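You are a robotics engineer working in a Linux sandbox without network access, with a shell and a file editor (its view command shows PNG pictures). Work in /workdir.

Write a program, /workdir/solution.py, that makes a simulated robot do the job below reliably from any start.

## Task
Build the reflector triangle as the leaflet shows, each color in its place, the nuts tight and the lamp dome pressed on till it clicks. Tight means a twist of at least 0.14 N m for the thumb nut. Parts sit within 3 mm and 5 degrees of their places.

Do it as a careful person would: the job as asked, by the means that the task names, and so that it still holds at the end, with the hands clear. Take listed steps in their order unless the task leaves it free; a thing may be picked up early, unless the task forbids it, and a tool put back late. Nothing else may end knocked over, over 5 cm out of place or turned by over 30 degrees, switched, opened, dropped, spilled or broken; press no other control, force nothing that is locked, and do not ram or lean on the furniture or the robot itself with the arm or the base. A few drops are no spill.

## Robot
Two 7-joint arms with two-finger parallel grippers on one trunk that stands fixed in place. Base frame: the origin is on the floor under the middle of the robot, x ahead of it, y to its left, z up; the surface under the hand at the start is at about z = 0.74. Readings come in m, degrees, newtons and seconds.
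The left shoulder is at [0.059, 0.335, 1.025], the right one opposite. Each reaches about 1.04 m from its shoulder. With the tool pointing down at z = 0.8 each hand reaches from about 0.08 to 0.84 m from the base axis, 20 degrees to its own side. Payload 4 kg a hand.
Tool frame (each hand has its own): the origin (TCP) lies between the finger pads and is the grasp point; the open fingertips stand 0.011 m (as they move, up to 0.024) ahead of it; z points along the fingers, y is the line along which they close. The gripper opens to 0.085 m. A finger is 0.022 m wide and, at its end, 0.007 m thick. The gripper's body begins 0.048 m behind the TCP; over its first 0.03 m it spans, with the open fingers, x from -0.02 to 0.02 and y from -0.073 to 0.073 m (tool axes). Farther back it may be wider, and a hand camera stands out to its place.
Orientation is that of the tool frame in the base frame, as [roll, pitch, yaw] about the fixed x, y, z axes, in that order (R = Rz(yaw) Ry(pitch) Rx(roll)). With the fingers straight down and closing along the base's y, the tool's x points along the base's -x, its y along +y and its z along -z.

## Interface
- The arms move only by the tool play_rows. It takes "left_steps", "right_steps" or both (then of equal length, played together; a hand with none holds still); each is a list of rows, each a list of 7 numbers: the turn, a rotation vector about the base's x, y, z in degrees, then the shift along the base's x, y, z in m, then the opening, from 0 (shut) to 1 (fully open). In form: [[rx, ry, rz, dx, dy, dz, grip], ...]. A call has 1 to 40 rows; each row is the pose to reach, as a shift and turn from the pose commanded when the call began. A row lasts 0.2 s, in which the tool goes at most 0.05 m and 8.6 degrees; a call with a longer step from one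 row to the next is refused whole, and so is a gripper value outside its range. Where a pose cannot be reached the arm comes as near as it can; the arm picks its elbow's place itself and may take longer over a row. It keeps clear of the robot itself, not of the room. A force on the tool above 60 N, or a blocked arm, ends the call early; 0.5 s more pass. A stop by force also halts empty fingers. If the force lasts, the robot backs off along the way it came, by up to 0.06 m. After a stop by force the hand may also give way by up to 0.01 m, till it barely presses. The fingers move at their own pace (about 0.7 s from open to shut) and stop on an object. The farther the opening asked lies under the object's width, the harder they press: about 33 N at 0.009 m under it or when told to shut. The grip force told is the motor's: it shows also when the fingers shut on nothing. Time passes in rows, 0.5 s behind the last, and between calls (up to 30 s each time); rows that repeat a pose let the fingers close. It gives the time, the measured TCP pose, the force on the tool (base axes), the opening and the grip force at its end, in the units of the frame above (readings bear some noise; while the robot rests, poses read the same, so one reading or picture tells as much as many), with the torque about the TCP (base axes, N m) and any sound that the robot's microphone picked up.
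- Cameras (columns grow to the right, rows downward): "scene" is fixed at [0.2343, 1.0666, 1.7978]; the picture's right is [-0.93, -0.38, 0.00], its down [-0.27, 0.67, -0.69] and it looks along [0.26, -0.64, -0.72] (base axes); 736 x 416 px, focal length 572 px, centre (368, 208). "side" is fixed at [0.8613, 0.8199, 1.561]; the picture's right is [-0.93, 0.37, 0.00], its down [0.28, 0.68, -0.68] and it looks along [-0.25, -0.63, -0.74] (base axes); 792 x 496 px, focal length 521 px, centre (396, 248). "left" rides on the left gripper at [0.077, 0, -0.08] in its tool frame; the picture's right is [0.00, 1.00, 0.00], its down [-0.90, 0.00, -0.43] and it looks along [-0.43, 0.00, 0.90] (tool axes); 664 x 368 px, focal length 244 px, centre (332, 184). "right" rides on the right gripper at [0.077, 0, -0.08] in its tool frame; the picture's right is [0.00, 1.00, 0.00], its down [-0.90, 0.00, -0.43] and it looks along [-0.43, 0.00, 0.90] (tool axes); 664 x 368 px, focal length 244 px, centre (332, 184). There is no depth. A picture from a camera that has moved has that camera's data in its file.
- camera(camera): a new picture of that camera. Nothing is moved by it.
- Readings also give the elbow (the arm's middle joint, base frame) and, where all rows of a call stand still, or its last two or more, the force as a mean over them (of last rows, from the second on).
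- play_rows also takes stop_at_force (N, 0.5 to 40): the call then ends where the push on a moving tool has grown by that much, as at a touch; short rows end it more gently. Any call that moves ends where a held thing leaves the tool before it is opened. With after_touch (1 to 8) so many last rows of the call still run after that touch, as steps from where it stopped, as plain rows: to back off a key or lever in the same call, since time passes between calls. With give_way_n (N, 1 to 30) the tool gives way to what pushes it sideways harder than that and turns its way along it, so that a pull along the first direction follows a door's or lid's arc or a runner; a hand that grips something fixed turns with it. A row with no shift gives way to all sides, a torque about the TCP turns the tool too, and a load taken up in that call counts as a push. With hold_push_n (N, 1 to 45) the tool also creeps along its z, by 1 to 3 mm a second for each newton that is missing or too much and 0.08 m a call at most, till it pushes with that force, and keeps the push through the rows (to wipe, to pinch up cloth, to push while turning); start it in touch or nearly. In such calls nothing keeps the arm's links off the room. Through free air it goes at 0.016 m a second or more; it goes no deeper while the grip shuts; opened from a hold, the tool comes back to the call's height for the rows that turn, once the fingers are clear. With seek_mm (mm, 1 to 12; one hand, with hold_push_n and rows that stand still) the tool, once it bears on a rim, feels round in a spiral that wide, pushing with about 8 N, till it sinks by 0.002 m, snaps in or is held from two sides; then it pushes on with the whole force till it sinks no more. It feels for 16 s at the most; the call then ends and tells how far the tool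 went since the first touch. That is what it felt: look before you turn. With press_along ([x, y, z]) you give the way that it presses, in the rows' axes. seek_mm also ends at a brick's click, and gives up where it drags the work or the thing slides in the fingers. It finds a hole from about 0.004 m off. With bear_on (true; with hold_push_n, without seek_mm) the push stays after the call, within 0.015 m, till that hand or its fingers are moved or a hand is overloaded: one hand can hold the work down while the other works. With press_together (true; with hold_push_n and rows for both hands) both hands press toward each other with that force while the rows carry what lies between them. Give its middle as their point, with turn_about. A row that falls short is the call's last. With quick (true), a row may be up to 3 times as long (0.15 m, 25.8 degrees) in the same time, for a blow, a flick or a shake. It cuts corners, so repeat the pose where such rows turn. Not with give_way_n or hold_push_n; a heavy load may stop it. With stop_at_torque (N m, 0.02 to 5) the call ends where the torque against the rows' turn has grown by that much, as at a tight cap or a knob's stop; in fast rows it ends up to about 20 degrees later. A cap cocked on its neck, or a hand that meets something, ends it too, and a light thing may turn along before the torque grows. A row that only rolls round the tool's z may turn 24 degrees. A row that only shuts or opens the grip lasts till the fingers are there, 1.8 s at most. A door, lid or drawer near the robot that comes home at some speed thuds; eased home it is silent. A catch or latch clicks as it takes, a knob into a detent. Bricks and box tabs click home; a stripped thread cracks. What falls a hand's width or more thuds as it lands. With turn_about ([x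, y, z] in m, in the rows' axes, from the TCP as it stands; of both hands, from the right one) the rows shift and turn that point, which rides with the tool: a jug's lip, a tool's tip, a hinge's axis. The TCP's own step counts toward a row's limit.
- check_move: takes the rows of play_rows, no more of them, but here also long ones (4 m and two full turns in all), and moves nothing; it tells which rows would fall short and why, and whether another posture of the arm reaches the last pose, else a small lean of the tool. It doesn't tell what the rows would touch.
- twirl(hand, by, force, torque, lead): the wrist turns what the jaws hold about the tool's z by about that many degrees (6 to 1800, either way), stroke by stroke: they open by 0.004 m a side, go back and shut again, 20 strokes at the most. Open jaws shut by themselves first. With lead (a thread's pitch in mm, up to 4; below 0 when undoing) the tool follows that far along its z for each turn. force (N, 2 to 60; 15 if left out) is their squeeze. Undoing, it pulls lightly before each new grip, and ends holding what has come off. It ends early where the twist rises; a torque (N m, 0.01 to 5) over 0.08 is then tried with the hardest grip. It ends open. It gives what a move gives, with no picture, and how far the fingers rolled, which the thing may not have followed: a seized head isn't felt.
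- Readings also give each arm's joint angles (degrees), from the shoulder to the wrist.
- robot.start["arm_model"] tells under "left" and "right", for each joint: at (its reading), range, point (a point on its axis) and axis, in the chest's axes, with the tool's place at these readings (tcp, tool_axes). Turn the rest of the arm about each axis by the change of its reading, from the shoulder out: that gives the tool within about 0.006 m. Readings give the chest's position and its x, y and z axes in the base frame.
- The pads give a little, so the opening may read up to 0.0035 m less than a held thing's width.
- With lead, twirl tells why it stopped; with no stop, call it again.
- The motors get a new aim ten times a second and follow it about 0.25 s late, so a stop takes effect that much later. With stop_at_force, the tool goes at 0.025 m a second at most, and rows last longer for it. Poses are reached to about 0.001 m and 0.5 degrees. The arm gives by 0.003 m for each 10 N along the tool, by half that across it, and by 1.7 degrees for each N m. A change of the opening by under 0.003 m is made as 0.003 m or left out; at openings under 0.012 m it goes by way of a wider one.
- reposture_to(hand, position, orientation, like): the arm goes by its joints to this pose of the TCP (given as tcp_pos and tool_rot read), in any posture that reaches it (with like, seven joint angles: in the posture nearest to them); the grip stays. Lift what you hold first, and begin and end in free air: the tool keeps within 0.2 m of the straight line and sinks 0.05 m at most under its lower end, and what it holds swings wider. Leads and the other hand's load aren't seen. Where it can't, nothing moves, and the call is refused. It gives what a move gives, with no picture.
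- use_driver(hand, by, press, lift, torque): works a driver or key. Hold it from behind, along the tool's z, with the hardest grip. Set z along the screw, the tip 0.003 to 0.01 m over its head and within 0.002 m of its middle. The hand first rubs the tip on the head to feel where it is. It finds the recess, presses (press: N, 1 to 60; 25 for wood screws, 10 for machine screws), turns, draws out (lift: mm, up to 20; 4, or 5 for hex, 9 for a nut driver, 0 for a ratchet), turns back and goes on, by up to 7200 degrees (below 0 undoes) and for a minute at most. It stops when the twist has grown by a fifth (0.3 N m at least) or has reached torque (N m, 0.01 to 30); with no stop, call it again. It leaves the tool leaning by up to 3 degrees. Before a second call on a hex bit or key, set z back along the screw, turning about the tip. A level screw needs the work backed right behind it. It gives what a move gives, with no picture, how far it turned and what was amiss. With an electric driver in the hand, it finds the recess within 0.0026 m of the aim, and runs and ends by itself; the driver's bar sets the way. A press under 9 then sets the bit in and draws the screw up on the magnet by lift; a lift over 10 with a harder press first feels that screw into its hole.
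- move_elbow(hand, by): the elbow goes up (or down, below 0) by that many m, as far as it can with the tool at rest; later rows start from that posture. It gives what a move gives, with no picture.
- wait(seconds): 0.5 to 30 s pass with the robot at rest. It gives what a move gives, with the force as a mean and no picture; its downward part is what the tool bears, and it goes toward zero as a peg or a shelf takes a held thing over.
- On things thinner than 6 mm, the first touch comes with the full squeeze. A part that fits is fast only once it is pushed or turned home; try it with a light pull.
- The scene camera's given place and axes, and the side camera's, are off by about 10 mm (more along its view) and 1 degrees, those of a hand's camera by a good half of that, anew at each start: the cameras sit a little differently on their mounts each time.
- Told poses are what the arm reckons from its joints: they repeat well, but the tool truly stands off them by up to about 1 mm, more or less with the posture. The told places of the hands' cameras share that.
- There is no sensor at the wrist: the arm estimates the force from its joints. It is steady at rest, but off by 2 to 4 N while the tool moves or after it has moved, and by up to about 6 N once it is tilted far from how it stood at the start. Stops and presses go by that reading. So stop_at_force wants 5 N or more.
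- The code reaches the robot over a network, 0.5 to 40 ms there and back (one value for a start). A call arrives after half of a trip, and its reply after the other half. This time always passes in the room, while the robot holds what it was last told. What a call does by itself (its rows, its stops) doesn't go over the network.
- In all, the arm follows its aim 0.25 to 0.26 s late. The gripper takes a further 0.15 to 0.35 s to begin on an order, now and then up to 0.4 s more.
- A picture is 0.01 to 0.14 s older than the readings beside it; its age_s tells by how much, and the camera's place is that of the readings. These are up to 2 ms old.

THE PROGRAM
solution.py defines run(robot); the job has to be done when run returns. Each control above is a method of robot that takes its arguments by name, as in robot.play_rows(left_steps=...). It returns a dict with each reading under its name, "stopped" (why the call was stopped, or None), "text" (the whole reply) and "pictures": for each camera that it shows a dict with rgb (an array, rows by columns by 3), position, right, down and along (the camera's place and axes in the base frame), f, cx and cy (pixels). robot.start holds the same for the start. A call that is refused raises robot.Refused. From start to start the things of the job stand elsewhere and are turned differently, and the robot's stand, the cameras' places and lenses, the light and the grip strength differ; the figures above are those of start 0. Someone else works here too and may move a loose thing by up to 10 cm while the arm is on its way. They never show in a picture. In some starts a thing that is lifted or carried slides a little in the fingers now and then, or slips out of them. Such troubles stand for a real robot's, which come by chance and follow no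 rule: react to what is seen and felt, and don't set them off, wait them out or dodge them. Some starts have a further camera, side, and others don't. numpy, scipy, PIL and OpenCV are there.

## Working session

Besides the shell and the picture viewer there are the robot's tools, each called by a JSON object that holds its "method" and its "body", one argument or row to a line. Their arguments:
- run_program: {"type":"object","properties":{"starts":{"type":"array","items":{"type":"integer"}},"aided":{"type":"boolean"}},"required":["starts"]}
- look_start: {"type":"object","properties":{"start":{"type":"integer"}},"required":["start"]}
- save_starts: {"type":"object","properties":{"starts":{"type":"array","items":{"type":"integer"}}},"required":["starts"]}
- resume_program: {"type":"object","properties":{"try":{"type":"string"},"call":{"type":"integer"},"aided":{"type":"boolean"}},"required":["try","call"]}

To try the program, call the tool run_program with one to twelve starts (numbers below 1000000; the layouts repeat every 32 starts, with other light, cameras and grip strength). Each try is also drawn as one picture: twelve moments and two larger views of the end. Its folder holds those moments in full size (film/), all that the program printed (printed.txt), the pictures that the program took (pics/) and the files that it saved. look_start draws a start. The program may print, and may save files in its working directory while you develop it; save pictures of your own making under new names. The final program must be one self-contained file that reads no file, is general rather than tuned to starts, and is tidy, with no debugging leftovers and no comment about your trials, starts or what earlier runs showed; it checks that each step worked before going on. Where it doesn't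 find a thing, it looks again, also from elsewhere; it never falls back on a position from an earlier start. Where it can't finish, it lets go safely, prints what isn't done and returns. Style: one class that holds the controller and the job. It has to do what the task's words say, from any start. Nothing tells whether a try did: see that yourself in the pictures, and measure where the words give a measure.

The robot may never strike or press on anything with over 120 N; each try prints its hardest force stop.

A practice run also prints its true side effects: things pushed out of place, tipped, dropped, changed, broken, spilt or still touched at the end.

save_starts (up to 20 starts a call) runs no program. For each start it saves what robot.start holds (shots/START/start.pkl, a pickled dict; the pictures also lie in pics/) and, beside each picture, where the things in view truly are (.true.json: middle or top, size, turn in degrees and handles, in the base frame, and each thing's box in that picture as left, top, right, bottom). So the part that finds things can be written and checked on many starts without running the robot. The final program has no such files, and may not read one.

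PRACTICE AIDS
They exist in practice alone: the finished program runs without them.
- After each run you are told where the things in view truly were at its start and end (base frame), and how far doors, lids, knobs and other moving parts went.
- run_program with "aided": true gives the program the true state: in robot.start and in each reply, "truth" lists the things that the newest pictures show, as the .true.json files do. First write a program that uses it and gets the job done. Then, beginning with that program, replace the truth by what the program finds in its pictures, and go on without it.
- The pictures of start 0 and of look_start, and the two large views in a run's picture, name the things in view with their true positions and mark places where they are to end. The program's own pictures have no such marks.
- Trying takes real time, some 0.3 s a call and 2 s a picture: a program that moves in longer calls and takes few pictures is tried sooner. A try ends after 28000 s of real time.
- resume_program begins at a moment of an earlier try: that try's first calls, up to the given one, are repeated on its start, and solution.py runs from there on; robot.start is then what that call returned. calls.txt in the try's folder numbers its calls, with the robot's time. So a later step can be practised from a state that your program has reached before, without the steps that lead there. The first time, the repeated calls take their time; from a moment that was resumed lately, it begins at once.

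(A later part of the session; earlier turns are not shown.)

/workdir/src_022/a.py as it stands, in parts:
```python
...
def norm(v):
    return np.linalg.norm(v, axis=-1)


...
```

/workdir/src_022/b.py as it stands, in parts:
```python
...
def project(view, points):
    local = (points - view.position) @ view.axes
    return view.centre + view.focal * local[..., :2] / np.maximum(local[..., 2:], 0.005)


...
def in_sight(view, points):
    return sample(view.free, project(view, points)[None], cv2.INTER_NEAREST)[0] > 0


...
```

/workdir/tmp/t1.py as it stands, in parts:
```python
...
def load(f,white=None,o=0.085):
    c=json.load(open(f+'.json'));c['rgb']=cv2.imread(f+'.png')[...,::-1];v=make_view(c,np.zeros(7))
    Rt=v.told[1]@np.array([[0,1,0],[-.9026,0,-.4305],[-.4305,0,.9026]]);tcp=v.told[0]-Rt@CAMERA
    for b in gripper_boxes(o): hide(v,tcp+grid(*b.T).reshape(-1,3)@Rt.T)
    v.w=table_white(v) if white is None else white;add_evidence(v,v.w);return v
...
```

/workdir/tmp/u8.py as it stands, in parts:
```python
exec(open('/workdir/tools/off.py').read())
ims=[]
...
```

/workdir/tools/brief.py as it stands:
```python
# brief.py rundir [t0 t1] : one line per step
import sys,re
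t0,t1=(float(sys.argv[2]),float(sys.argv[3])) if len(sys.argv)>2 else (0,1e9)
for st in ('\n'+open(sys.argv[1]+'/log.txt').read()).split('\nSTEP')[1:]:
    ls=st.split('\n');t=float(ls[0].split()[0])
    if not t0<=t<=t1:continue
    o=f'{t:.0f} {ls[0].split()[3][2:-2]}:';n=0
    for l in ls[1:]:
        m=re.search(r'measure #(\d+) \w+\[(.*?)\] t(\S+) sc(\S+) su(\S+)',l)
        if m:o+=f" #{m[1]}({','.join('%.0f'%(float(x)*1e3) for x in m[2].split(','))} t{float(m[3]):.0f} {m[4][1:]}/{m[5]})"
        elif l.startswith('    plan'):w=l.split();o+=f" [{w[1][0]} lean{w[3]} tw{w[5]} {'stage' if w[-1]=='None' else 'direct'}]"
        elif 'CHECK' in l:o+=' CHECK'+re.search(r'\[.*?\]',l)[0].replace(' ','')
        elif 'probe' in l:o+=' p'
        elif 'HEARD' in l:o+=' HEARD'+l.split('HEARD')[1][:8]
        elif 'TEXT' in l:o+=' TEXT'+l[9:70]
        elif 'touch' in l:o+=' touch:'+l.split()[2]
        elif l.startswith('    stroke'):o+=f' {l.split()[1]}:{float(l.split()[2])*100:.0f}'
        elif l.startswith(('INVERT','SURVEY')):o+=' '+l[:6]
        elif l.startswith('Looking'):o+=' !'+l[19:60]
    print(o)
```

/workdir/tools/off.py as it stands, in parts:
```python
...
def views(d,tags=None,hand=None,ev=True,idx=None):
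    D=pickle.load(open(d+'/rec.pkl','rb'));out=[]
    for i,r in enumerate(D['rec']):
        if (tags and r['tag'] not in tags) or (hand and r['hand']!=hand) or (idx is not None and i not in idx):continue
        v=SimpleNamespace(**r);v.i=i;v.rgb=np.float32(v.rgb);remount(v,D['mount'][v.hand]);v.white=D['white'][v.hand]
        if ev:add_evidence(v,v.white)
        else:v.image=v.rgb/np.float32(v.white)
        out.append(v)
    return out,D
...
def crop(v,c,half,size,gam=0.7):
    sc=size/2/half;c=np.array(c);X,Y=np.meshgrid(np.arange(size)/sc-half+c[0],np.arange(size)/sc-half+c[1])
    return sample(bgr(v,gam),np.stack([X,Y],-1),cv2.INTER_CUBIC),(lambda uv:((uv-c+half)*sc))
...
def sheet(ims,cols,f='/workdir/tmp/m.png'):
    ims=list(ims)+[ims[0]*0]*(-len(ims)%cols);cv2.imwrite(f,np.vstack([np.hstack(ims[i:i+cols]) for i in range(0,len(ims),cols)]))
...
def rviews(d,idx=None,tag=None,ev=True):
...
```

{"method": "run_program", "body": {
  "starts": [33,35,38,49,55,64,65,70],
  "aided": true
}}

```text
start 33: the program ran to its end; ended at 724 s after 458 calls; force stops 0; side effects: none; picture: runs/023_start33/film.png
truly, at the start (base frame, m): back plate middle [0.606, 0.07, 0.764], turned -90.0 degrees; white round reflector middle [0.572, -0.169, 0.758], turned -90.0 degrees; red round reflector middle [0.502, -0.102, 0.758], turned -90.0 degrees; yellow round reflector middle [0.775, -0.34, 0.755], turned 80.0 degrees; red round reflector middle [0.449, -0.358, 0.749], turned 99.0 degrees; white round reflector middle [0.551, -0.4, 0.749], turned -177.0 degrees; red round reflector middle [0.698, -0.337, 0.758], turned 24.0 degrees; yellow round reflector middle [0.502, -0.169, 0.758], turned -90.0 degrees; red round reflector middle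 [0.572, -0.102, 0.758], turned -90.0 degrees; white round reflector middle [0.642, -0.102, 0.758], turned -90.0 degrees; red round reflector middle [0.502, -0.236, 0.758], turned -90.0 degrees; yellow round reflector middle [0.572, -0.236, 0.758], turned -90.0 degrees; red round reflector middle [0.664, -0.212, 0.758], turned 165.0 degrees; flasher unit middle [0.712, 0.205, 0.758], turned -90.0 degrees; orange face plate middle [0.529, 0.35, 0.765], turned 3.0 degrees; thumb nut middle [0.698, -0.132, 0.757], turned 169.0 degrees
truly, at the end (base frame, m): back plate middle [0.606, 0.07, 0.764], turned -90.0 degrees; white round reflector middle [0.52, -0.03, 0.763], turned -107.0 degrees; red round reflector middle [0.502, -0.102, 0.758], turned -90.0 degrees; yellow round reflector middle [0.775, -0.34, 0.755], turned 80.0 degrees; red round reflector middle [0.449, -0.358, 0.749], turned 99.0 degrees; white round reflector middle [0.578, -0.067, 0.758], turned -16.0 degrees; red round reflector middle [0.698, -0.337, 0.758], turned 24.0 degrees; yellow round reflector middle [0.502, -0.169, 0.758], turned -90.0 degrees; red round reflector middle [0.572, -0.102, 0.758], turned -90.0 degrees; white round reflector middle [0.519, 0.17, 0.763], turned -70.0 degrees; red round reflector middle [0.502, -0.236, 0.758], turned -90.0 degrees; yellow round reflector middle [0.572, -0.236, 0.758], turned -90.0 degrees; red round reflector middle [0.664, -0.212, 0.758], turned 165.0 degrees; flasher unit middle [0.712, 0.205, 0.758], turned -90.0 degrees; orange face plate middle [0.529, 0.35, 0.765], turned 3.0 degrees; thumb nut middle [0.698, -0.132, 0.757], turned 169.0 degrees
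filled 2 fast 0 clock 723.6 real 925 ['135s DROP white', '193s the white part is not where it was seen', '222s the white part is not where it was seen', '286s the white part is not where it was seen', '323s the white part is not where it was seen', '370s the white part is not where it was seen', '408s the white part is not where it was seen', '445s the white part is not where it was seen', '482s the white part is not where it was seen', '520s the white part is not where it was seen', '557s the white part is not where it was seen', '594s the white part is not where it was seen', '631s the white part is not where it was seen', '668s the white part is not where it was seen', '706s the white part is not where it was seen']

start 35: the program ran to its end; ended at 1125 s after 853 calls; force stops 0; side effects: none; picture: runs/023_start35/film.png
truly, at the start (base frame, m): back plate middle [0.606, 0.27, 0.764], turned -90.0 degrees; white round reflector middle [0.572, 0.031, 0.758], turned -90.0 degrees; red round reflector middle [0.502, 0.098, 0.758], turned -90.0 degrees; yellow round reflector middle [0.771, -0.148, 0.755], turned 146.0 degrees; red round reflector middle [0.572, -0.192, 0.749], turned 130.0 degrees; white round reflector middle [0.43, -0.129, 0.753], turned -115.0 degrees; red round reflector middle [0.65, -0.129, 0.758], turned -60.0 degrees; yellow round reflector middle [0.502, 0.031, 0.758], turned -90.0 degrees; red round reflector middle [0.572, 0.098, 0.758], turned -90.0 degrees; white round reflector middle [0.642, 0.098, 0.758], turned -90.0 degrees; red round reflector middle [0.347, -0.047, 0.749], turned 27.0 degrees; yellow round reflector middle [0.56, -0.038, 0.758], turned -164.0 degrees; red round reflector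 middle [0.631, -0.044, 0.758], turned -24.0 degrees; flasher unit middle [0.712, 0.405, 0.758], turned -90.0 degrees; orange face plate middle [0.487, 0.547, 0.762], turned 90.0 degrees; thumb nut middle [0.735, 0.068, 0.757], turned 44.0 degrees
truly, at the end (base frame, m): back plate middle [0.606, 0.27, 0.764], turned -90.0 degrees; white round reflector middle [0.519, 0.369, 0.763], turned -63.0 degrees; red round reflector middle [0.492, 0.109, 0.758], turned 35.0 degrees; yellow round reflector middle [0.771, -0.148, 0.755], turned 146.0 degrees; red round reflector middle [0.649, 0.295, 0.763], turned 151.0 degrees; white round reflector middle [0.692, 0.27, 0.763], turned -70.0 degrees; red round reflector middle [0.519, 0.32, 0.763], turned -20.0 degrees; yellow round reflector middle [0.502, 0.031, 0.758], turned -90.0 degrees; red round reflector middle [0.519, 0.22, 0.763], turned -81.0 degrees; white round reflector middle [0.52, 0.17, 0.763], turned -89.0 degrees; red round reflector middle [0.563, 0.195, 0.763], turned 87.0 degrees; yellow round reflector middle [0.56, -0.038, 0.758], turned -164.0 degrees; red round reflector middle [0.562, 0.344, 0.763], turned 37.0 degrees; flasher unit middle [0.712, 0.405, 0.758], turned -90.0 degrees; orange face plate middle [0.487, 0.547, 0.762], turned 90.0 degrees; thumb nut middle [0.735, 0.068, 0.757], turned 44.0 degrees
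filled 8 fast 0 clock 1124.7 real 1510 ['138s DROP white', '238s DROP white', '343s DROP red', '499s no red part is to be seen', '553s no red part is to be seen', '608s no red part is to be seen', '677s the red part is not where it was seen', '724s no red part is to be seen', '778s no red part is to be seen', '832s no red part is to be seen', '885s no red part is to be seen', '938s no red part is to be seen', '993s no red part is to be seen', '1048s no red part is to be seen', '1103s no red part is to be seen']

start 38: the program ran to its end; ended at 1092 s after 822 calls; force stops 0; side effects: none; picture: runs/023_start38/film.png
truly, at the start (base frame, m): back plate middle [0.606, 0.22, 0.764], turned -90.0 degrees; white round reflector middle [0.578, -0.03, 0.758], turned 46.0 degrees; red round reflector middle [0.502, 0.048, 0.758], turned -90.0 degrees; yellow round reflector middle [0.774, -0.145, 0.756], turned -62.0 degrees; red round reflector middle [0.483, -0.196, 0.756], turned 121.0 degrees; white round reflector middle [0.558, -0.261, 0.749], turned -25.0 degrees; red round reflector middle [0.642, -0.019, 0.758], turned -90.0 degrees; yellow round reflector middle [0.502, -0.019, 0.758], turned -90.0 degrees; red round reflector middle [0.572, 0.048, 0.758], turned -90.0 degrees; white round reflector middle [0.642, 0.058, 0.758], turned -19.0 degrees; red round reflector middle [0.502, -0.086, 0.758], turned -90.0 degrees; yellow round reflector middle [0.572, -0.086, 0.758], turned -90.0 degrees; red round reflector middle [0.787, -0.067, 0.749], turned -29.0 degrees; flasher unit middle [0.712, 0.355, 0.758], turned -90.0 degrees; orange face plate middle [0.476, 0.511, 0.761], turned 79.0 degrees; thumb nut middle [0.702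, 0.019, 0.757], turned -157.0 degrees
truly, at the end (base frame, m): back plate middle [0.606, 0.22, 0.764], turned -90.0 degrees; white round reflector middle [0.518, 0.319, 0.763], turned 77.0 degrees; red round reflector middle [0.52, 0.17, 0.763], turned -80.0 degrees; yellow round reflector middle [0.774, -0.145, 0.755], turned -62.0 degrees; red round reflector middle [0.563, 0.145, 0.763], turned 110.0 degrees; white round reflector middle [0.52, 0.119, 0.763], turned 6.0 degrees; red round reflector middle [0.52, 0.269, 0.763], turned -70.0 degrees; yellow round reflector middle [0.502, -0.019, 0.758], turned -90.0 degrees; red round reflector middle [0.562, 0.295, 0.763], turned -100.0 degrees; white round reflector middle [0.693, 0.22, 0.763], turned 7.0 degrees; red round reflector middle [0.537, -0.007, 0.758], turned 147.0 degrees; yellow round reflector middle [0.572, -0.086, 0.758], turned -90.0 degrees; red round reflector middle [0.649, 0.196, 0.763], turned 41.0 degrees; flasher unit middle [0.712, 0.355, 0.758], turned -90.0 degrees; orange face plate middle [0.476, 0.511, 0.761], turned 79.0 degrees; thumb nut middle [0.702, 0.019, 0.757], turned -157.0 degrees
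filled 8 fast 0 clock 1092.4 real 1443 ['170s DROP white', '198s DROP white', '312s DROP red', '472s no red part is to be seen', '527s no red part is to be seen', '580s no red part is to be seen', '635s no red part is to be seen', '689s no red part is to be seen', '744s no red part is to be seen', '798s no red part is to be seen', '854s no red part is to be seen', '907s no red part is to be seen', '961s no red part is to be seen', '1015s no red part is to be seen', '1069s no red part is to be seen']

start 49: the program ran to its end; ended at 717 s after 587 calls; force stops 0; side effects: none; picture: runs/023_start49/film.png
truly, at the start (base frame, m): back plate middle [0.606, 0.07, 0.764], turned -90.0 degrees; white round reflector middle [0.572, -0.169, 0.758], turned -90.0 degrees; red round reflector middle [0.502, -0.102, 0.758], turned -90.0 degrees; yellow round reflector middle [0.654, -0.355, 0.754], turned 49.0 degrees; red round reflector middle [0.576, -0.414, 0.749], turned -72.0 degrees; white round reflector middle [0.487, -0.405, 0.749], turned -64.0 degrees; red round reflector middle [0.766, -0.29, 0.758], turned -165.0 degrees; yellow round reflector middle [0.502, -0.169, 0.758], turned -90.0 degrees; red round reflector middle [0.594, -0.098, 0.758], turned -121.0 degrees; white round reflector middle [0.656, -0.098, 0.758], turned 17.0 degrees; red round reflector middle [0.502, -0.236, 0.758], turned -90.0 degrees; yellow round reflector middle [0.572, -0.236, 0.758], turned -90.0 degrees; red round reflector middle [0.746, -0.36, 0.749], turned -30.0 degrees; flasher unit middle [0.712, 0.205, 0.758], turned -90.0 degrees; orange face plate middle [0.511, 0.379, 0.765], turned 10.0 degrees; thumb nut middle [0.717, -0.14, 0.757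], turned -90.0 degrees
truly, at the end (base frame, m): back plate middle [0.606, 0.071, 0.764], turned -90.0 degrees; white round reflector middle [0.521, 0.171, 0.763], turned -61.0 degrees; red round reflector middle [0.502, -0.102, 0.758], turned -90.0 degrees; yellow round reflector middle [0.654, -0.355, 0.754], turned 49.0 degrees; red round reflector middle [0.576, -0.414, 0.749], turned -72.0 degrees; white round reflector middle [0.58, 0.077, 0.763], turned 170.0 degrees; red round reflector middle [0.766, -0.29, 0.758], turned -165.0 degrees; yellow round reflector middle [0.501, -0.163, 0.758], turned -89.0 degrees; red round reflector middle [0.594, -0.098, 0.758], turned -121.0 degrees; white round reflector middle [0.519, -0.028, 0.763], turned -48.0 degrees; red round reflector middle [0.5, -0.244, 0.758], turned -88.0 degrees; yellow round reflector middle [0.572, -0.236, 0.758], turned -90.0 degrees; red round reflector middle [0.746, -0.36, 0.749], turned -30.0 degrees; flasher unit middle [0.712, 0.205, 0.758], turned -90.0 degrees; orange face plate middle [0.511, 0.379, 0.765], turned 10.0 degrees; thumb nut middle [0.717, -0.14, 0.757], turned -90.0 degrees
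filled 2 fast 0 clock 717.0 real 1005 ['134s DROP white', '235s the white part is not where it was seen', '258s the white part is not where it was seen', '288s DROP white', '354s the white part does not go in', '378s the white part is not where it was seen', '399s the white part is not where it was seen', '457s the white part is not where it was seen', '478s the white part is not where it was seen', '498s the white part is not where it was seen', '520s the white part is not where it was seen', '541s the white part is not where it was seen', '563s the white part is not where it was seen', '586s the white part is not where it was seen', '606s the white part is not where it was seen', '633s the white part is not where it was seen', '661s the white part is not where it was seen', '681s the white part is not where it was seen', '703s the white part is not where it was seen']

start 55: the program ran to its end; ended at 1338 s after 1017 calls; force stops 0; side effects: none; picture: runs/023_start55/film.png
truly, at the start (base frame, m): back plate middle [0.606, 0.17, 0.764], turned -90.0 degrees; white round reflector middle [0.572, -0.069, 0.758], turned -90.0 degrees; red round reflector middle [0.502, -0.002, 0.758], turned -90.0 degrees; yellow round reflector middle [0.744, -0.249, 0.755], turned 5.0 degrees; red round reflector middle [0.572, -0.203, 0.758], turned -90.0 degrees; white round reflector middle [0.429, -0.183, 0.749], turned 121.0 degrees; red round reflector middle [0.659, -0.256, 0.753], turned 102.0 degrees; yellow round reflector middle [0.502, -0.069, 0.758], turned -90.0 degrees; red round reflector middle [0.572, -0.002, 0.758], turned -90.0 degrees; white round reflector middle [0.642, -0.002, 0.758], turned -90.0 degrees; red round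 reflector middle [0.502, -0.136, 0.758], turned -90.0 degrees; yellow round reflector middle [0.572, -0.136, 0.758], turned -90.0 degrees; red round reflector middle [0.64, -0.13, 0.758], turned 27.0 degrees; flasher unit middle [0.724, 0.399, 0.758], turned -1.0 degrees; orange face plate middle [0.517, 0.438, 0.765], turned 178.0 degrees; thumb nut middle [0.704, -0.019, 0.757], turned -89.0 degrees
truly, at the end (base frame, m): back plate middle [0.605, 0.17, 0.764], turned -90.0 degrees; white round reflector middle [0.519, 0.269, 0.763], turned -60.0 degrees; red round reflector middle [0.561, 0.245, 0.763], turned -110.0 degrees; yellow round reflector middle [0.518, 0.169, 0.763], turned 46.0 degrees; red round reflector middle [0.649, 0.195, 0.763], turned -58.0 degrees; white round reflector middle [0.691, 0.171, 0.763], turned 154.0 degrees; red round reflector middle [0.649, 0.146, 0.763], turned 83.0 degrees; yellow round reflector middle [0.605, 0.22, 0.763], turned -50.0 degrees; red round reflector middle [0.563, 0.095, 0.763], turned -69.0 degrees; white round reflector middle [0.52, 0.07, 0.763], turned -85.0 degrees; red round reflector middle [0.519, 0.119, 0.763], turned -70.0 degrees; yellow round reflector middle [0.615, 0.133, 0.773], turned -43.0 degrees; red round reflector middle [0.519, 0.219, 0.763], turned 48.0 degrees; flasher unit middle [0.724, 0.399, 0.758], turned -1.0 degrees; orange face plate middle [0.517, 0.438, 0.765], turned 178.0 degrees; thumb nut middle [0.704, -0.019, 0.757], turned -89.0 degrees
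filled 11 fast 0 clock 1337.8 real 1743 ['169s DROP white', '230s DROP white', '246s the white part is not where it was seen', '433s DROP red', '619s DROP yellow', '648s DROP yellow', '723s no yellow part is to be seen', '776s no yellow part is to be seen', '831s no yellow part is to be seen', '883s no yellow part is to be seen', '937s no yellow part is to be seen', '991s no yellow part is to be seen', '1047s no yellow part is to be seen', '1100s no yellow part is to be seen', '1154s no yellow part is to be seen', '1207s no yellow part is to be seen', '1262s no yellow part is to be seen', '1317s no yellow part is to be seen']

start 64: the program ran to its end; ended at 1501 s after 1140 calls; force stops 0; side effects: none; picture: runs/023_start64/film.png
truly, at the start (base frame, m): back plate middle [0.656, 0.22, 0.764], turned -90.0 degrees; white round reflector middle [0.622, -0.019, 0.758], turned -90.0 degrees; red round reflector middle [0.552, 0.048, 0.758], turned -90.0 degrees; yellow round reflector middle [0.708, -0.025, 0.758], turned -154.0 degrees; red round reflector middle [0.59, -0.184, 0.758], turned 158.0 degrees; white round reflector middle [0.378, -0.23, 0.749], turned 11.0 degrees; red round reflector middle [0.79, -0.178, 0.758], turned -141.0 degrees; yellow round reflector middle [0.552, -0.019, 0.758], turned -90.0 degrees; red round reflector middle [0.622, 0.048, 0.758], turned -90.0 degrees; white round reflector middle [0.692, 0.048, 0.758], turned -90.0 degrees; red round reflector middle [0.552, -0.086, 0.758], turned -90.0 degrees; yellow round reflector middle [0.622, -0.086, 0.758], turned -90.0 degrees; red round reflector middle [0.715, -0.175, 0.758], turned 5.0 degrees; flasher unit middle [0.762, 0.355, 0.758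], turned -90.0 degrees; orange face plate middle [0.656, 0.49, 0.765], turned -90.0 degrees; thumb nut middle [0.775, -0.007, 0.757], turned 119.0 degrees
truly, at the end (base frame, m): back plate middle [0.656, 0.22, 0.764], turned -90.0 degrees; white round reflector middle [0.569, 0.319, 0.763], turned -64.0 degrees; red round reflector middle [0.612, 0.145, 0.763], turned -38.0 degrees; yellow round reflector middle [0.57, 0.219, 0.763], turned -134.0 degrees; red round reflector middle [0.613, 0.294, 0.763], turned -161.0 degrees; white round reflector middle [0.57, 0.119, 0.763], turned 33.0 degrees; red round reflector middle [0.7, 0.195, 0.763], turned -72.0 degrees; yellow round reflector middle [0.656, 0.269, 0.763], turned -55.0 degrees; red round reflector middle [0.57, 0.269, 0.763], turned -80.0 degrees; white round reflector middle [0.743, 0.22, 0.763], turned 11.0 degrees; red round reflector middle [0.569, 0.169, 0.763], turned -90.0 degrees; yellow round reflector middle [0.666, 0.236, 0.769], turned -175.0 degrees; red round reflector middle [0.7, 0.245, 0.763], turned 3.0 degrees; flasher unit middle [0.762, 0.355, 0.758], turned -90.0 degrees; orange face plate middle [0.656, 0.49, 0.765], turned -90.0 degrees; thumb nut middle [0.775, -0.007, 0.757], turned 119.0 degrees
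filled 11 fast 0 clock 1501.2 real 2046 ['140s DROP white', '169s DROP white', '208s the white part does not go in', '249s the white part does not go in', '306s the fingers did not close on the white part', '430s DROP red', '521s the left arm stopped: stopped in row 3 (left hand): the held thing left the tool; the', '716s DROP yellow', '746s DROP yellow', '773s the left arm stopped: stopped in row 6 (left hand): the held thing left the tool; the', '850s no yellow part is to be seen', '906s no yellow part is to be seen', '964s no yellow part is to be seen', '1018s no yellow part is to be seen', '1074s no yellow part is to be seen', '1130s no yellow part is to be seen', '1188s no yellow part is to be seen', '1244s no yellow part is to be seen', '1300s no yellow part is to be seen', '1355s no yellow part is to be seen', '1411s no yellow part is to be seen', '1487s the yellow part is not where it was seen']

start 65: the program ran to its end; ended at 1586 s after 1199 calls; force stops 0; side effects: none; picture: runs/023_start65/film.png
truly, at the start (base frame, m): back plate middle [0.606, 0.07, 0.764], turned -90.0 degrees; white round reflector middle [0.572, -0.169, 0.758], turned -90.0 degrees; red round reflector middle [0.502, -0.102, 0.758], turned -90.0 degrees; yellow round reflector middle [0.775, -0.34, 0.755], turned 80.0 degrees; red round reflector middle [0.449, -0.358, 0.749], turned 99.0 degrees; white round reflector middle [0.551, -0.4, 0.749], turned -177.0 degrees; red round reflector middle [0.698, -0.337, 0.758], turned 24.0 degrees; yellow round reflector middle [0.502, -0.169, 0.758], turned -90.0 degrees; red round reflector middle [0.572, -0.102, 0.758], turned -90.0 degrees; white round reflector middle [0.642, -0.102, 0.758],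 turned -90.0 degrees; red round reflector middle [0.502, -0.236, 0.758], turned -90.0 degrees; yellow round reflector middle [0.572, -0.236, 0.758], turned -90.0 degrees; red round reflector middle [0.664, -0.212, 0.758], turned 165.0 degrees; flasher unit middle [0.712, 0.205, 0.758], turned -90.0 degrees; orange face plate middle [0.529, 0.35, 0.765], turned 3.0 degrees; thumb nut middle [0.698, -0.132, 0.757], turned 169.0 degrees
truly, at the end (base frame, m): back plate middle [0.615, 0.078, 0.764], turned -92.0 degrees; white round reflector middle [0.525, -0.018, 0.763], turned -113.0 degrees; red round reflector middle [0.527, 0.031, 0.763], turned -72.0 degrees; yellow round reflector middle [0.554, 0.053, 0.769], turned -85.0 degrees; red round reflector middle [0.66, 0.101, 0.763], turned 96.0 degrees; white round reflector middle [0.701, 0.075, 0.763], turned -132.0 degrees; red round reflector middle [0.657, 0.052, 0.763], turned 66.0 degrees; yellow round reflector middle [0.528, 0.082, 0.763], turned -76.0 degrees; red round reflector middle [0.531, 0.131, 0.763], turned -62.0 degrees; white round reflector middle [0.533, 0.181, 0.763], turned -72.0 degrees; red round reflector middle [0.575, 0.154, 0.763], turned -92.0 degrees; yellow round reflector middle [0.559, 0.102, 0.765], turned -167.0 degrees; red round reflector middle [0.569, 0.005, 0.763], turned -158.0 degrees; flasher unit middle [0.712, 0.205, 0.758], turned -90.0 degrees; orange face plate middle [0.529, 0.35, 0.765], turned 3.0 degrees; thumb nut middle [0.698, -0.132, 0.757], turned 169.0 degrees
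filled 10 fast 0 clock 1586.3 real 2122 ['133s DROP white', '166s DROP white', '320s DROP red', '430s the right arm stopped: stopped in row 5 (right hand): the held thing left the tool; t', '558s DROP yellow', '592s DROP yellow', '631s the yellow part does not go in', '680s the yellow part does not go in', '727s the yellow part does not go in', '776s the triangle is not where it was', '798s the fingers met something on their way to the yellow part', '825s it is not clear how the yellow part lies', '847s the fingers met something on their way to the yellow part', '949s no yellow part is to be seen', '1002s no yellow part is to be seen', '1061s no yellow part is to be seen', '1115s no yellow part is to be seen', '1174s no yellow part is to be seen', '1228s no yellow part is to be seen', '1289s no yellow part is to be seen', '1344s no yellow part is to be seen', '1400s no yellow part is to be seen', '1454s no yellow part is to be seen', '1510s no yellow part is to be seen', '1565s no yellow part is to be seen']

start 70: the program ran to its end; ended at 966 s after 792 calls; force stops 0; side effects: none; picture: runs/023_start70/film.png
truly, at the start (base frame, m): back plate middle [0.606, 0.22, 0.764], turned -90.0 degrees; white round reflector middle [0.578, -0.03, 0.758], turned 46.0 degrees; red round reflector middle [0.502, 0.048, 0.758], turned -90.0 degrees; yellow round reflector middle [0.774, -0.145, 0.756], turned -62.0 degrees; red round reflector middle [0.483, -0.197, 0.756], turned 120.0 degrees; white round reflector middle [0.558, -0.261, 0.749], turned -25.0 degrees; red round reflector middle [0.642, -0.019, 0.758], turned -90.0 degrees; yellow round reflector middle [0.502, -0.019, 0.758], turned -90.0 degrees; red round reflector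 middle [0.572, 0.048, 0.758], turned -90.0 degrees; white round reflector middle [0.642, 0.058, 0.758], turned -19.0 degrees; red round reflector middle [0.502, -0.086, 0.758], turned -90.0 degrees; yellow round reflector middle [0.572, -0.086, 0.758], turned -90.0 degrees; red round reflector middle [0.787, -0.067, 0.749], turned -29.0 degrees; flasher unit middle [0.712, 0.355, 0.758], turned -90.0 degrees; orange face plate middle [0.476, 0.511, 0.761], turned 79.0 degrees; thumb nut middle [0.702, 0.019, 0.757], turned -157.0 degrees
truly, at the end (base frame, m): back plate middle [0.606, 0.22, 0.764], turned -90.0 degrees; white round reflector middle [0.52, 0.32, 0.763], turned 49.0 degrees; red round reflector middle [0.52, 0.171, 0.763], turned -79.0 degrees; yellow round reflector middle [0.775, -0.145, 0.755], turned -62.0 degrees; red round reflector middle [0.576, 0.218, 0.763], turned -168.0 degrees; white round reflector middle [0.519, 0.12, 0.763], turned -54.0 degrees; red round reflector middle [0.52, 0.27, 0.763], turned -79.0 degrees; yellow round reflector middle [0.502, -0.019, 0.758], turned -90.0 degrees; red round reflector middle [0.563, 0.295, 0.763], turned -99.0 degrees; white round reflector middle [0.693, 0.219, 0.763], turned 1.0 degrees; red round reflector middle [0.567, 0.145, 0.763], turned 10.0 degrees; yellow round reflector middle [0.572, -0.086, 0.758], turned -90.0 degrees; red round reflector middle [0.608, 0.082, 0.758], turned 112.0 degrees; flasher unit middle [0.712, 0.355, 0.758], turned -90.0 degrees; orange face plate middle [0.476, 0.511, 0.761], turned 79.0 degrees; thumb nut middle [0.702, 0.019, 0.757], turned -157.0 degrees
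filled 6 fast 0 clock 966.1 real 1549 ['139s DROP white', '168s DROP white', '227s the white part does not go in', '401s DROP red', '467s the red part does not go in', '507s the red part does not go in', '559s the red part does not go in', '607s the red part does not go in', '649s the red part does not go in', '691s the red part does not go in', '735s the red part does not go in', '777s the red part does not go in', '819s the red part does not go in', '862s the red part does not go in', '904s the red part does not go in', '948s the red part does not go in']
```

```bash
cd /workdir
cat > tmp/cases.py <<'E'
CASES=[('33','white',(.578,-.067,.758)),('35','red',(.492,.109,.758)),('38','red',(.537,-.007,.758)),('49','white',(.58,.077,.763)),('55','yellow',(.615,.133,.773)),('64','yellow',(.666,.236,.769)),('65','yellow',(.554,.053,.769)),('65','yellow',(.559,.102,.765)),('70','red',(.576,.218,.763)),('70','red',(.608,.082,.758))]
E
cat > tmp/u9.py <<'E'
exec(open('/workdir/tools/off.py').read());exec(open('tmp/cases.py').read())
ims=[]
for d,k,c in CASES:
    d='runs/023_start'+d;n=len(pickle.load(open(d+'/rec.pkl','rb'))['rec']);V,D=rviews(d,range(n-13,n),ev=False);c=np.array(c)
    V=sorted([v for v in V if in_sight(v,c[None]).all()],key=lambda v:norm(v.position-c))
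    for v in (V[0],V[min(2,len(V)-1)]):
        im,m=crop(v,project(v,c[None])[0],0.04*244/norm(v.position-c),190);cv2.putText(im,f'{d[-2:]} {k} #{v.i} {norm(v.position-c):.2f}',(2,11),0,0.4,(255,255,0),1);ims.append(im)
sheet(ims,8)
E
python3 tmp/u9.py; sed -n '1,120p' src/b.py
```

```text
# ---------------------------------------------------------------- pictures

def make_view(picture, mount):
    axes = Rotation.from_matrix(np.array([picture["right"], picture["down"], picture["along"]]).T).as_matrix()
    view = SimpleNamespace(rgb=np.float32(picture["rgb"]), centre=np.array([picture["cx"], picture["cy"]]) - 0.5,
                           told=(np.array(picture["position"]), axes, picture["f"]))
    view.free = np.zeros(view.rgb.shape[:2], np.uint8)
    view.free[3:-3, 3:-3] = 1
    return remount(view, mount)


def remount(view, mount):
    """Corrects the told camera pose by the mount's turn, shift and focal length error."""
    position, axes, focal = view.told
    view.position = position + axes @ mount[3:6]
    view.axes = axes @ turn(mount[:3])
    view.focal = focal * (1 + mount[6])
    return view


def project(view, points):
    local = (points - view.position) @ view.axes
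    return view.centre + view.focal * local[..., :2] / np.maximum(local[..., 2:], 0.005)


def rays(view, pixels):
    flat = (pixels - view.centre) / view.focal
    return np.concatenate([flat, np.ones_like(flat[..., :1])], -1) @ view.axes.T


def sample(image, pixels, method=cv2.INTER_LINEAR):
    pixels = np.float32(np.clip(pixels, -10, 5000))
    return cv2.remap(image, pixels[..., 0], pixels[..., 1], method)


def in_sight(view, points):
    return sample(view.free, project(view, points)[None], cv2.INTER_NEAREST)[0] > 0


def hide(view, points):
    """Marks the convex body spanned by the points as blocking the view."""
    hull = cv2.convexHull(np.int32(np.round(project(view, points))))
    cv2.fillConvexPoly(view.free, hull, 0)
    cv2.polylines(view.free, [hull], True, 0, 5)


def ramp(value, zero, one):
    return np.clip((value - zero) / (one - zero), 0, 1)


def table_white(view):
    """The colour that this camera gives the bare table."""
    spots = grid(np.arange(0.32, 0.82, 0.005), np.arange(-0.45, 0.7, 0.005), [0.74]).reshape(-1, 3)
    colours = sample(view.rgb, project(view, spots[in_sight(view, spots)])[None])[0]
    bright = colours[colours[:, 1] > 0.7 * np.percentile(colours[:, 1], 90)]
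    blueness = bright[:, 2] / (bright[:, 0] + 1)
    return np.median(bright[blueness > 0.85 * np.percentile(blueness, 95)], axis=0)


EDGE_DIRECTIONS = 8
COLOURS = ["red", "orange", "yellow", "green", "pale", "grey", "dark", "wood", "table"]


def add_evidence(view, white):
    """Maps from -1 (against) to 1 (for): one for each direction of an edge, then one for each colour."""
    image = cv2.GaussianBlur(view.rgb, (0, 0), 1.0) / np.float32(white)
    r, g, b = np.moveaxis(image, -1, 0)
    value = np.maximum(np.maximum(r, g), b)
    saturation = (value - np.minimum(np.minimum(r, g), b)) / (value + 0.04)
    hue = (g - b) / np.maximum(r - b, 0.02)
    warm = r >= value
    neutral = ramp(saturation, 0.34, 0.2)
    colours = [warm * ramp(saturation, 0.25, 0.4) * ramp(hue, 0.26, 0.16),
               warm * ramp(saturation, 0.45, 0.6) * ramp(hue, 0.1, 0.18) * ramp(hue, 0.56, 0.48),
               warm * ramp(saturation, 0.56, 0.68) * ramp(hue, 0.48, 0.58),
               ramp((g - r) / (g + 0.04), 0.1, 0.25),
               neutral * ramp(value, 0.35, 0.5),
               neutral * ramp(value, 0.15, 0.45) * ramp(value, 1.15, 0.85),
               ramp(saturation, 0.45, 0.3) * ramp(value, 0.6, 0.4),
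               warm * ramp(saturation, 0.18, 0.3) * ramp(saturation, 0.7, 0.6) * ramp(hue, 0.35, 0.45),
               neutral * ramp(value, 0.55, 0.75)]
    dx, dy = cv2.Sobel(image, -1, 1, 0, scale=1 / 8), cv2.Sobel(image, -1, 0, 1, scale=1 / 8)
    xx, xy, yy = dot(dx, dx), dot(dx, dy), dot(dy, dy)
    soft = np.hypot(norm(cv2.GaussianBlur(dx, (0, 0), 3)), norm(cv2.GaussianBlur(dy, (0, 0), 3)))
    strong = ramp((np.sqrt(xx + yy) - 1.2 * soft) / (value + 0.3), 0.003, 0.016)
    edges = []
    for c, s, _ in np.float32(heading(np.arange(EDGE_DIRECTIONS) * 180 / EDGE_DIRECTIONS)):
        power = c * c * xx + 2 * c * s * xy + s * s * yy
        end = np.int32(np.round([2 * c, 2 * s]))
        crest = cv2.dilate(power, cv2.line(np.zeros((5, 5), np.uint8), 2 - end, 2 + end, 1))
        edges.append(strong * ramp(power / (xx + yy + 1e-9), 0.6, 0.85) * ramp(power / (crest + 1e-9), 0.3, 0.8))
    view.evidence = (2 * np.float32(edges + colours) - 1) * view.free
    view.image = view.rgb / np.float32(white)


def colour_map(view, colour):
    return view.evidence[EDGE_DIRECTIONS + COLOURS.index(colour)]


def find_edges(view, points, normals, reach, contrast=None):
    """Searches up to `reach` pixels along each normal. Returns the edges' pixels and which were found."""
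    pixels = project(view, points)
    steps = np.arange(-reach - 2, reach + 2.01, 0.25)
    lines = pixels[:, None] + steps[:, None] * normals[:, None]
    across = normals[:, None, ::-1] * [-1, 1]
    profiles = sum(sample(view.image, lines + k * across, cv2.INTER_CUBIC) for k in (-1, 0, 1)) / 3
    slopes = 4 * ndimage.gaussian_filter1d(profiles, 2.5, axis=1, order=1)
    strength = norm(slopes) if contrast is None else slopes @ contrast
    middle = strength[:, 8:-8]
    peaks = middle * (middle >= strength[:, 7:-9]) * (middle >= strength[:, 9:-7])
    best = (peaks * (1 - 0.4 * (steps[8:-8] / reach) ** 2)).argmax(1)
    edges = pixels + normals * steps[8:-8][best, None]
    unhidden = sample(view.free, edges[None], cv2.INTER_NEAREST)[0] > 0
    return edges, (peaks[np.arange(len(best)), best] > 0.018) & unhidden & in_sight(view, points)


# ---------------------------------------------------------------- outlines and fitting
```

View /workdir/tmp/m.png

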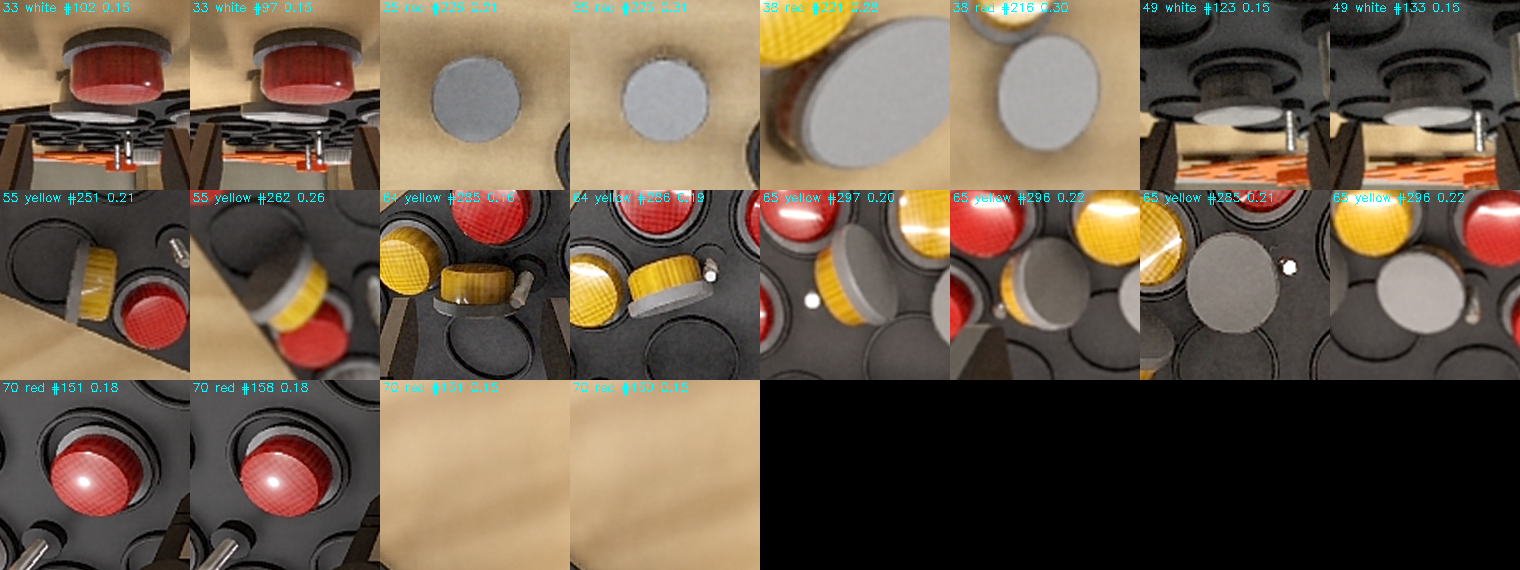

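```bash
cd /workdir
python3 tools/brief.py runs/023_start70 150 570 | cut -c1-250; python3 tools/ins.py . runs/023_start70 | grep FAIL | head -5 | cut -c1-200; grep "^STEP" runs/023_start70/log.txt | sed -n 13,17p | cut -c1-150; echo; python3 tools/brief.py runs/023_start64 150 340 | cut -c1-250; echo;  python3 tools/brief.py runs/023_start65 540 950 | cut -c1-330; echo;  python3 tools/brief.py runs/023_start49 200 400 | cut -c1-250
```

```text
177 white: #35(557,-262,740 t0 .55/0.95) [l lean20 tw130 direct] #36(557,-262,740 t0 .49/0.92) CHECK[0.3,-0.1,0.3] touch:steer p CHECK[0.5,0.0,0.0] touch:steer p p p p p p p p !white part does not go in. touch:put_down
242 white: #42(534,287,760 t0 .73/0.88) [l lean0 tw86 direct] #43(533,287,760 t0 .67/0.85) CHECK[-0.3,-0.3,-0.4] p
267 white: #47(578,220,755 t0 .61/0.82) [l lean0 tw63 direct] #48(578,220,755 t0 .58/0.76) CHECK[0.3,-0.7,-0.3] p p CHECK[-0.0,-0.3,-0.4] p p
304 white: #53(642,56,749 t0 .69/0.86) [l lean0 tw66 direct] #54(642,56,750 t0 .71/0.87) CHECK[0.8,-0.8,-0.4] p
328 red: #58(642,-21,749 t0 .82/0.94) [l lean0 tw61 direct] #59(642,-21,749 t0 .79/0.95) CHECK[0.7,-0.6,-0.7] p
354 red: #63(502,46,749 t0 .82/0.94) [l lean0 tw63 direct] #64(502,47,749 t0 .79/0.94) CHECK[0.9,-0.7,0.8] p
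381 red: #68(502,-88,749 t0 .82/0.92) [l lean0 tw64 direct] #69(502,-88,749 t0 .82/0.92) TEXTDROP red 9 17 ! red.
410 red: #73(572,46,749 t0 .77/0.93) [l lean0 tw59 direct] #74(573,46,749 t0 .83/0.95) CHECK[0.7,-0.8,1.9] p
437 red: #78(483,-195,748 t27 .78/0.92) [l lean20 tw150 direct] #79(482,-195,749 t28 .75/0.91) CHECK[0.2,-0.6,0.9] touch:steer p CHECK[-0.4,0.2,0.3] touch:steer p !red part does not go in. touch:put_down
481 red: #85(578,216,755 t0 .76/0.85) [l lean0 tw73 direct] #86(578,216,755 t0 .76/0.84) CHECK[0.8,0.2,5.3] touch:steer p CHECK[-0.0,-0.4,0.1] touch:steer p !red part does not go in. touch:put_down
520 red: #92(789,-67,740 t0 .73/0.91) [r lean20 tw150 direct] #93(788,-67,740 t0 .59/0.86) CHECK[0.2,-0.2,3.7] touch:steer p CHECK[0.2,-0.2,-0.2] touch:steer p !red part does not go in.
 177 #37 whi l20 s[0.3, -0.1, 0.3] t0.1 0.89/0.89 w28.3/28.3 seatNone [] (0.2,0.1:17.0) (0.1,-0.0:8.9) (-0.8,0.6:8.2) (-0.8,0.5:8.1) (1.8,0.1:10.0) (1.5,-0.2:9.1) (1.1,-0.2:8.3) (-0.8,-0.9:8.0) (-0.6,
 437 #80 red l20 s[0.2, -0.6, 0.9] t0.6 0.85/0.85 w28.3/28.3 seatNone [] (0.2,-1.7:35.2) (0.4,-1.5:34.6) FAIL
 481 #87 red l 0 s[0.8, 0.2, 5.3] t0.8 0.67/0.94 w29.1/27.6 seatNone [] (1.7,-1.8:34.5) (1.7,-0.3:18.4) FAIL
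 520 #94 red r20 s[0.2, -0.2, 3.7] t0.1 0.5/0.83 w28.3/28.3 seatNone [] (-0.3,-0.5:16.9) (0.3,0.1:14.4) FAIL
 573 #101 red l 0 s[0.6, -0.6, -0.5] t0.3 0.93/0.93 w29.1/29.1 seatNone [] (-0.9,-1.0:17.7) (-0.1,-1.3:18.1) FAIL
STEP 409.7 real 647 ['red'] 13 loose d10 f8 n10 n9 n9 r8 r8 r8 w2 w2 w3 w3 w4 w4 y8 y8 y9
STEP 437.3 real 686 ['red'] 12 loose d10 f8 n10 n9 n9 r8 r8 w2 w2 w3 w3 w4 w4 y8 y8 y9
STEP 481.4 real 756 ['red'] 12 loose d10 f8 n10 n9 n9 r10 r8 w2 w2 w3 w3 w4 w4 y8 y8 y9
STEP 520.3 real 824 ['red'] 12 loose d10 f8 n10 n9 n9 r10 r8 w2 w2 w3 w3 w4 w4 y8 y8 y9
STEP 573.0 real 904 ['red'] 12 loose d10 f8 n10 n9 n9 r10 r10 w2 w2 w3 w3 w4 w4 y8 y8 y9

179 white: #35(379,-230,740 t0 .50/0.92) [l lean0 tw101 direct] #36(379,-230,740 t0 .49/0.92) CHECK[0.6,-0.1,-0.4] touch:steer p CHECK[-0.1,0.0,-0.3] touch:steer p !white part does not go in. touch:put_down
223 white: #42(623,-19,749 t0 .65/0.91) [l lean0 tw32 direct] #43(623,-20,749 t0 .70/0.89) CHECK[0.7,-0.4,-0.5] touch:steer p CHECK[0.2,-0.2,-0.3] touch:steer p !white part does not go in. touch:put_down
264 white: #49(672,352,749 t0 .60/0.89) [l lean0 tw48 direct] #50(673,352,749 t0 .64/0.88) CHECK[0.4,-0.3,-0.6] p p p
294 white: #54(628,217,756 t0 .50/0.72) [l lean0 tw52 direct] #55(629,217,756 t0 .51/0.72) !fingers did not close on the white part.
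315 white: #59(627,221,755 t0 .54/0.81) [l lean0 tw51 direct] #60(627,221,755 t0 .54/0.75) CHECK[0.4,-0.6,-0.4] p

567 yellow: #99(572,-236,749 t0 .83/0.91) [l lean10 tw168 direct] #100(571,-236,749 t0 .75/0.90) TEXTDROP yellow 11 14 ! yellow.
600 yellow: #104(501,-169,749 t0 .65/0.94) [l lean0 tw189 direct] #105(501,-169,749 t0 .65/0.90) CHECK[0.5,0.4,-0.8] touch:steer p CHECK[-0.3,0.3,-0.3] touch:steer p !yellow part does not go in.
648 yellow: #111(636,-54,749 t0 .84/0.92) [l lean0 tw94 direct] #112(636,-54,749 t0 .79/0.90) CHECK[0.3,0.3,-1.0] touch:steer p CHECK[0.1,0.2,-0.6] touch:steer p !yellow part does not go in. touch:put_down
696 yellow: #118(636,-53,749 t0 .81/0.90) [l lean0 tw114 direct] #119(636,-53,749 t0 .74/0.88) CHECK[0.5,1.1,-1.1] touch:steer p CHECK[0.2,-0.5,-0.1] touch:steer p !yellow part does not go in. touch:put_down
743 yellow: #125(635,-54,749 t0 .68/0.94) [l lean0 tw164 direct] #126(636,-54,749 t0 .64/0.89) CHECK[0.1,0.5,-0.7] touch:steer p p !triangle is not where it was.
785 yellow: #132(527,80,759 t0 .62/0.71) [l lean0 tw109 direct] #133(527,80,759 t0 .57/0.69) !fingers met something on their way to the
808 yellow: #137(526,80,759 t11 .70/0.84) [l lean0 tw58 direct] #138(526,80,760 t0 .65/0.68) [l lean0 tw69 direct] #139(526,80,759 t11 .76/0.84) [l lean0 tw59 direct] #140(527,80,759 t0 .67/0.67) !s not clear how the yellow part lies.
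834 yellow: #144(527,80,759 t0 .60/0.74) [l lean0 tw129 direct] #145(527,80,759 t0 .48/0.68) !fingers met something on their way to the
858 yellow: #149(527,80,760 t0 .74/0.71) [l lean0 tw89 direct] #150(527,80,760 t0 .71/0.66) CHECK[-0.0,0.6,0.8] p p p CHECK[-0.0,-0.2,0.5] p p p p p p
910 yellow: SURVEY !ellow part is to be seen.

224 white: #39(579,74,767 t35 .39/0.63) [l lean10 tw329 direct] #40(578,76,765 t0 .34/0.46) !white part is not where it was seen.
246 white: #44(579,75,773 t180 .66/0.76) [l lean135 tw118 stage] #45(579,75,774 t180 .38/0.60) !white part is not where it was seen.
268 white: #49(654,-98,750 t0 .66/0.89) [l lean10 tw136 direct] #50(655,-98,750 t0 .68/0.88) TEXTDROP white 4 7 ! white.
297 white: #54(572,-40,757 t18 .66/0.87) [l lean10 tw146 direct] #55(572,-41,757 t18 .67/0.89) CHECK[0.2,1.1,0.1] p p p p CHECK[0.6,0.4,0.0] p p p p p p p p p !white part does not go in. touch:put_down
369 white: #61(579,77,773 t180 .62/0.76) [l lean135 tw117 stage] #62(579,77,772 t180 .37/0.64) !white part is not where it was seen.
388 white: #66(578,78,773 t169 .61/0.88) [l lean124 tw120 stage] #67(579,76,773 t180 .27/0.63) !white part is not where it was seen.
```

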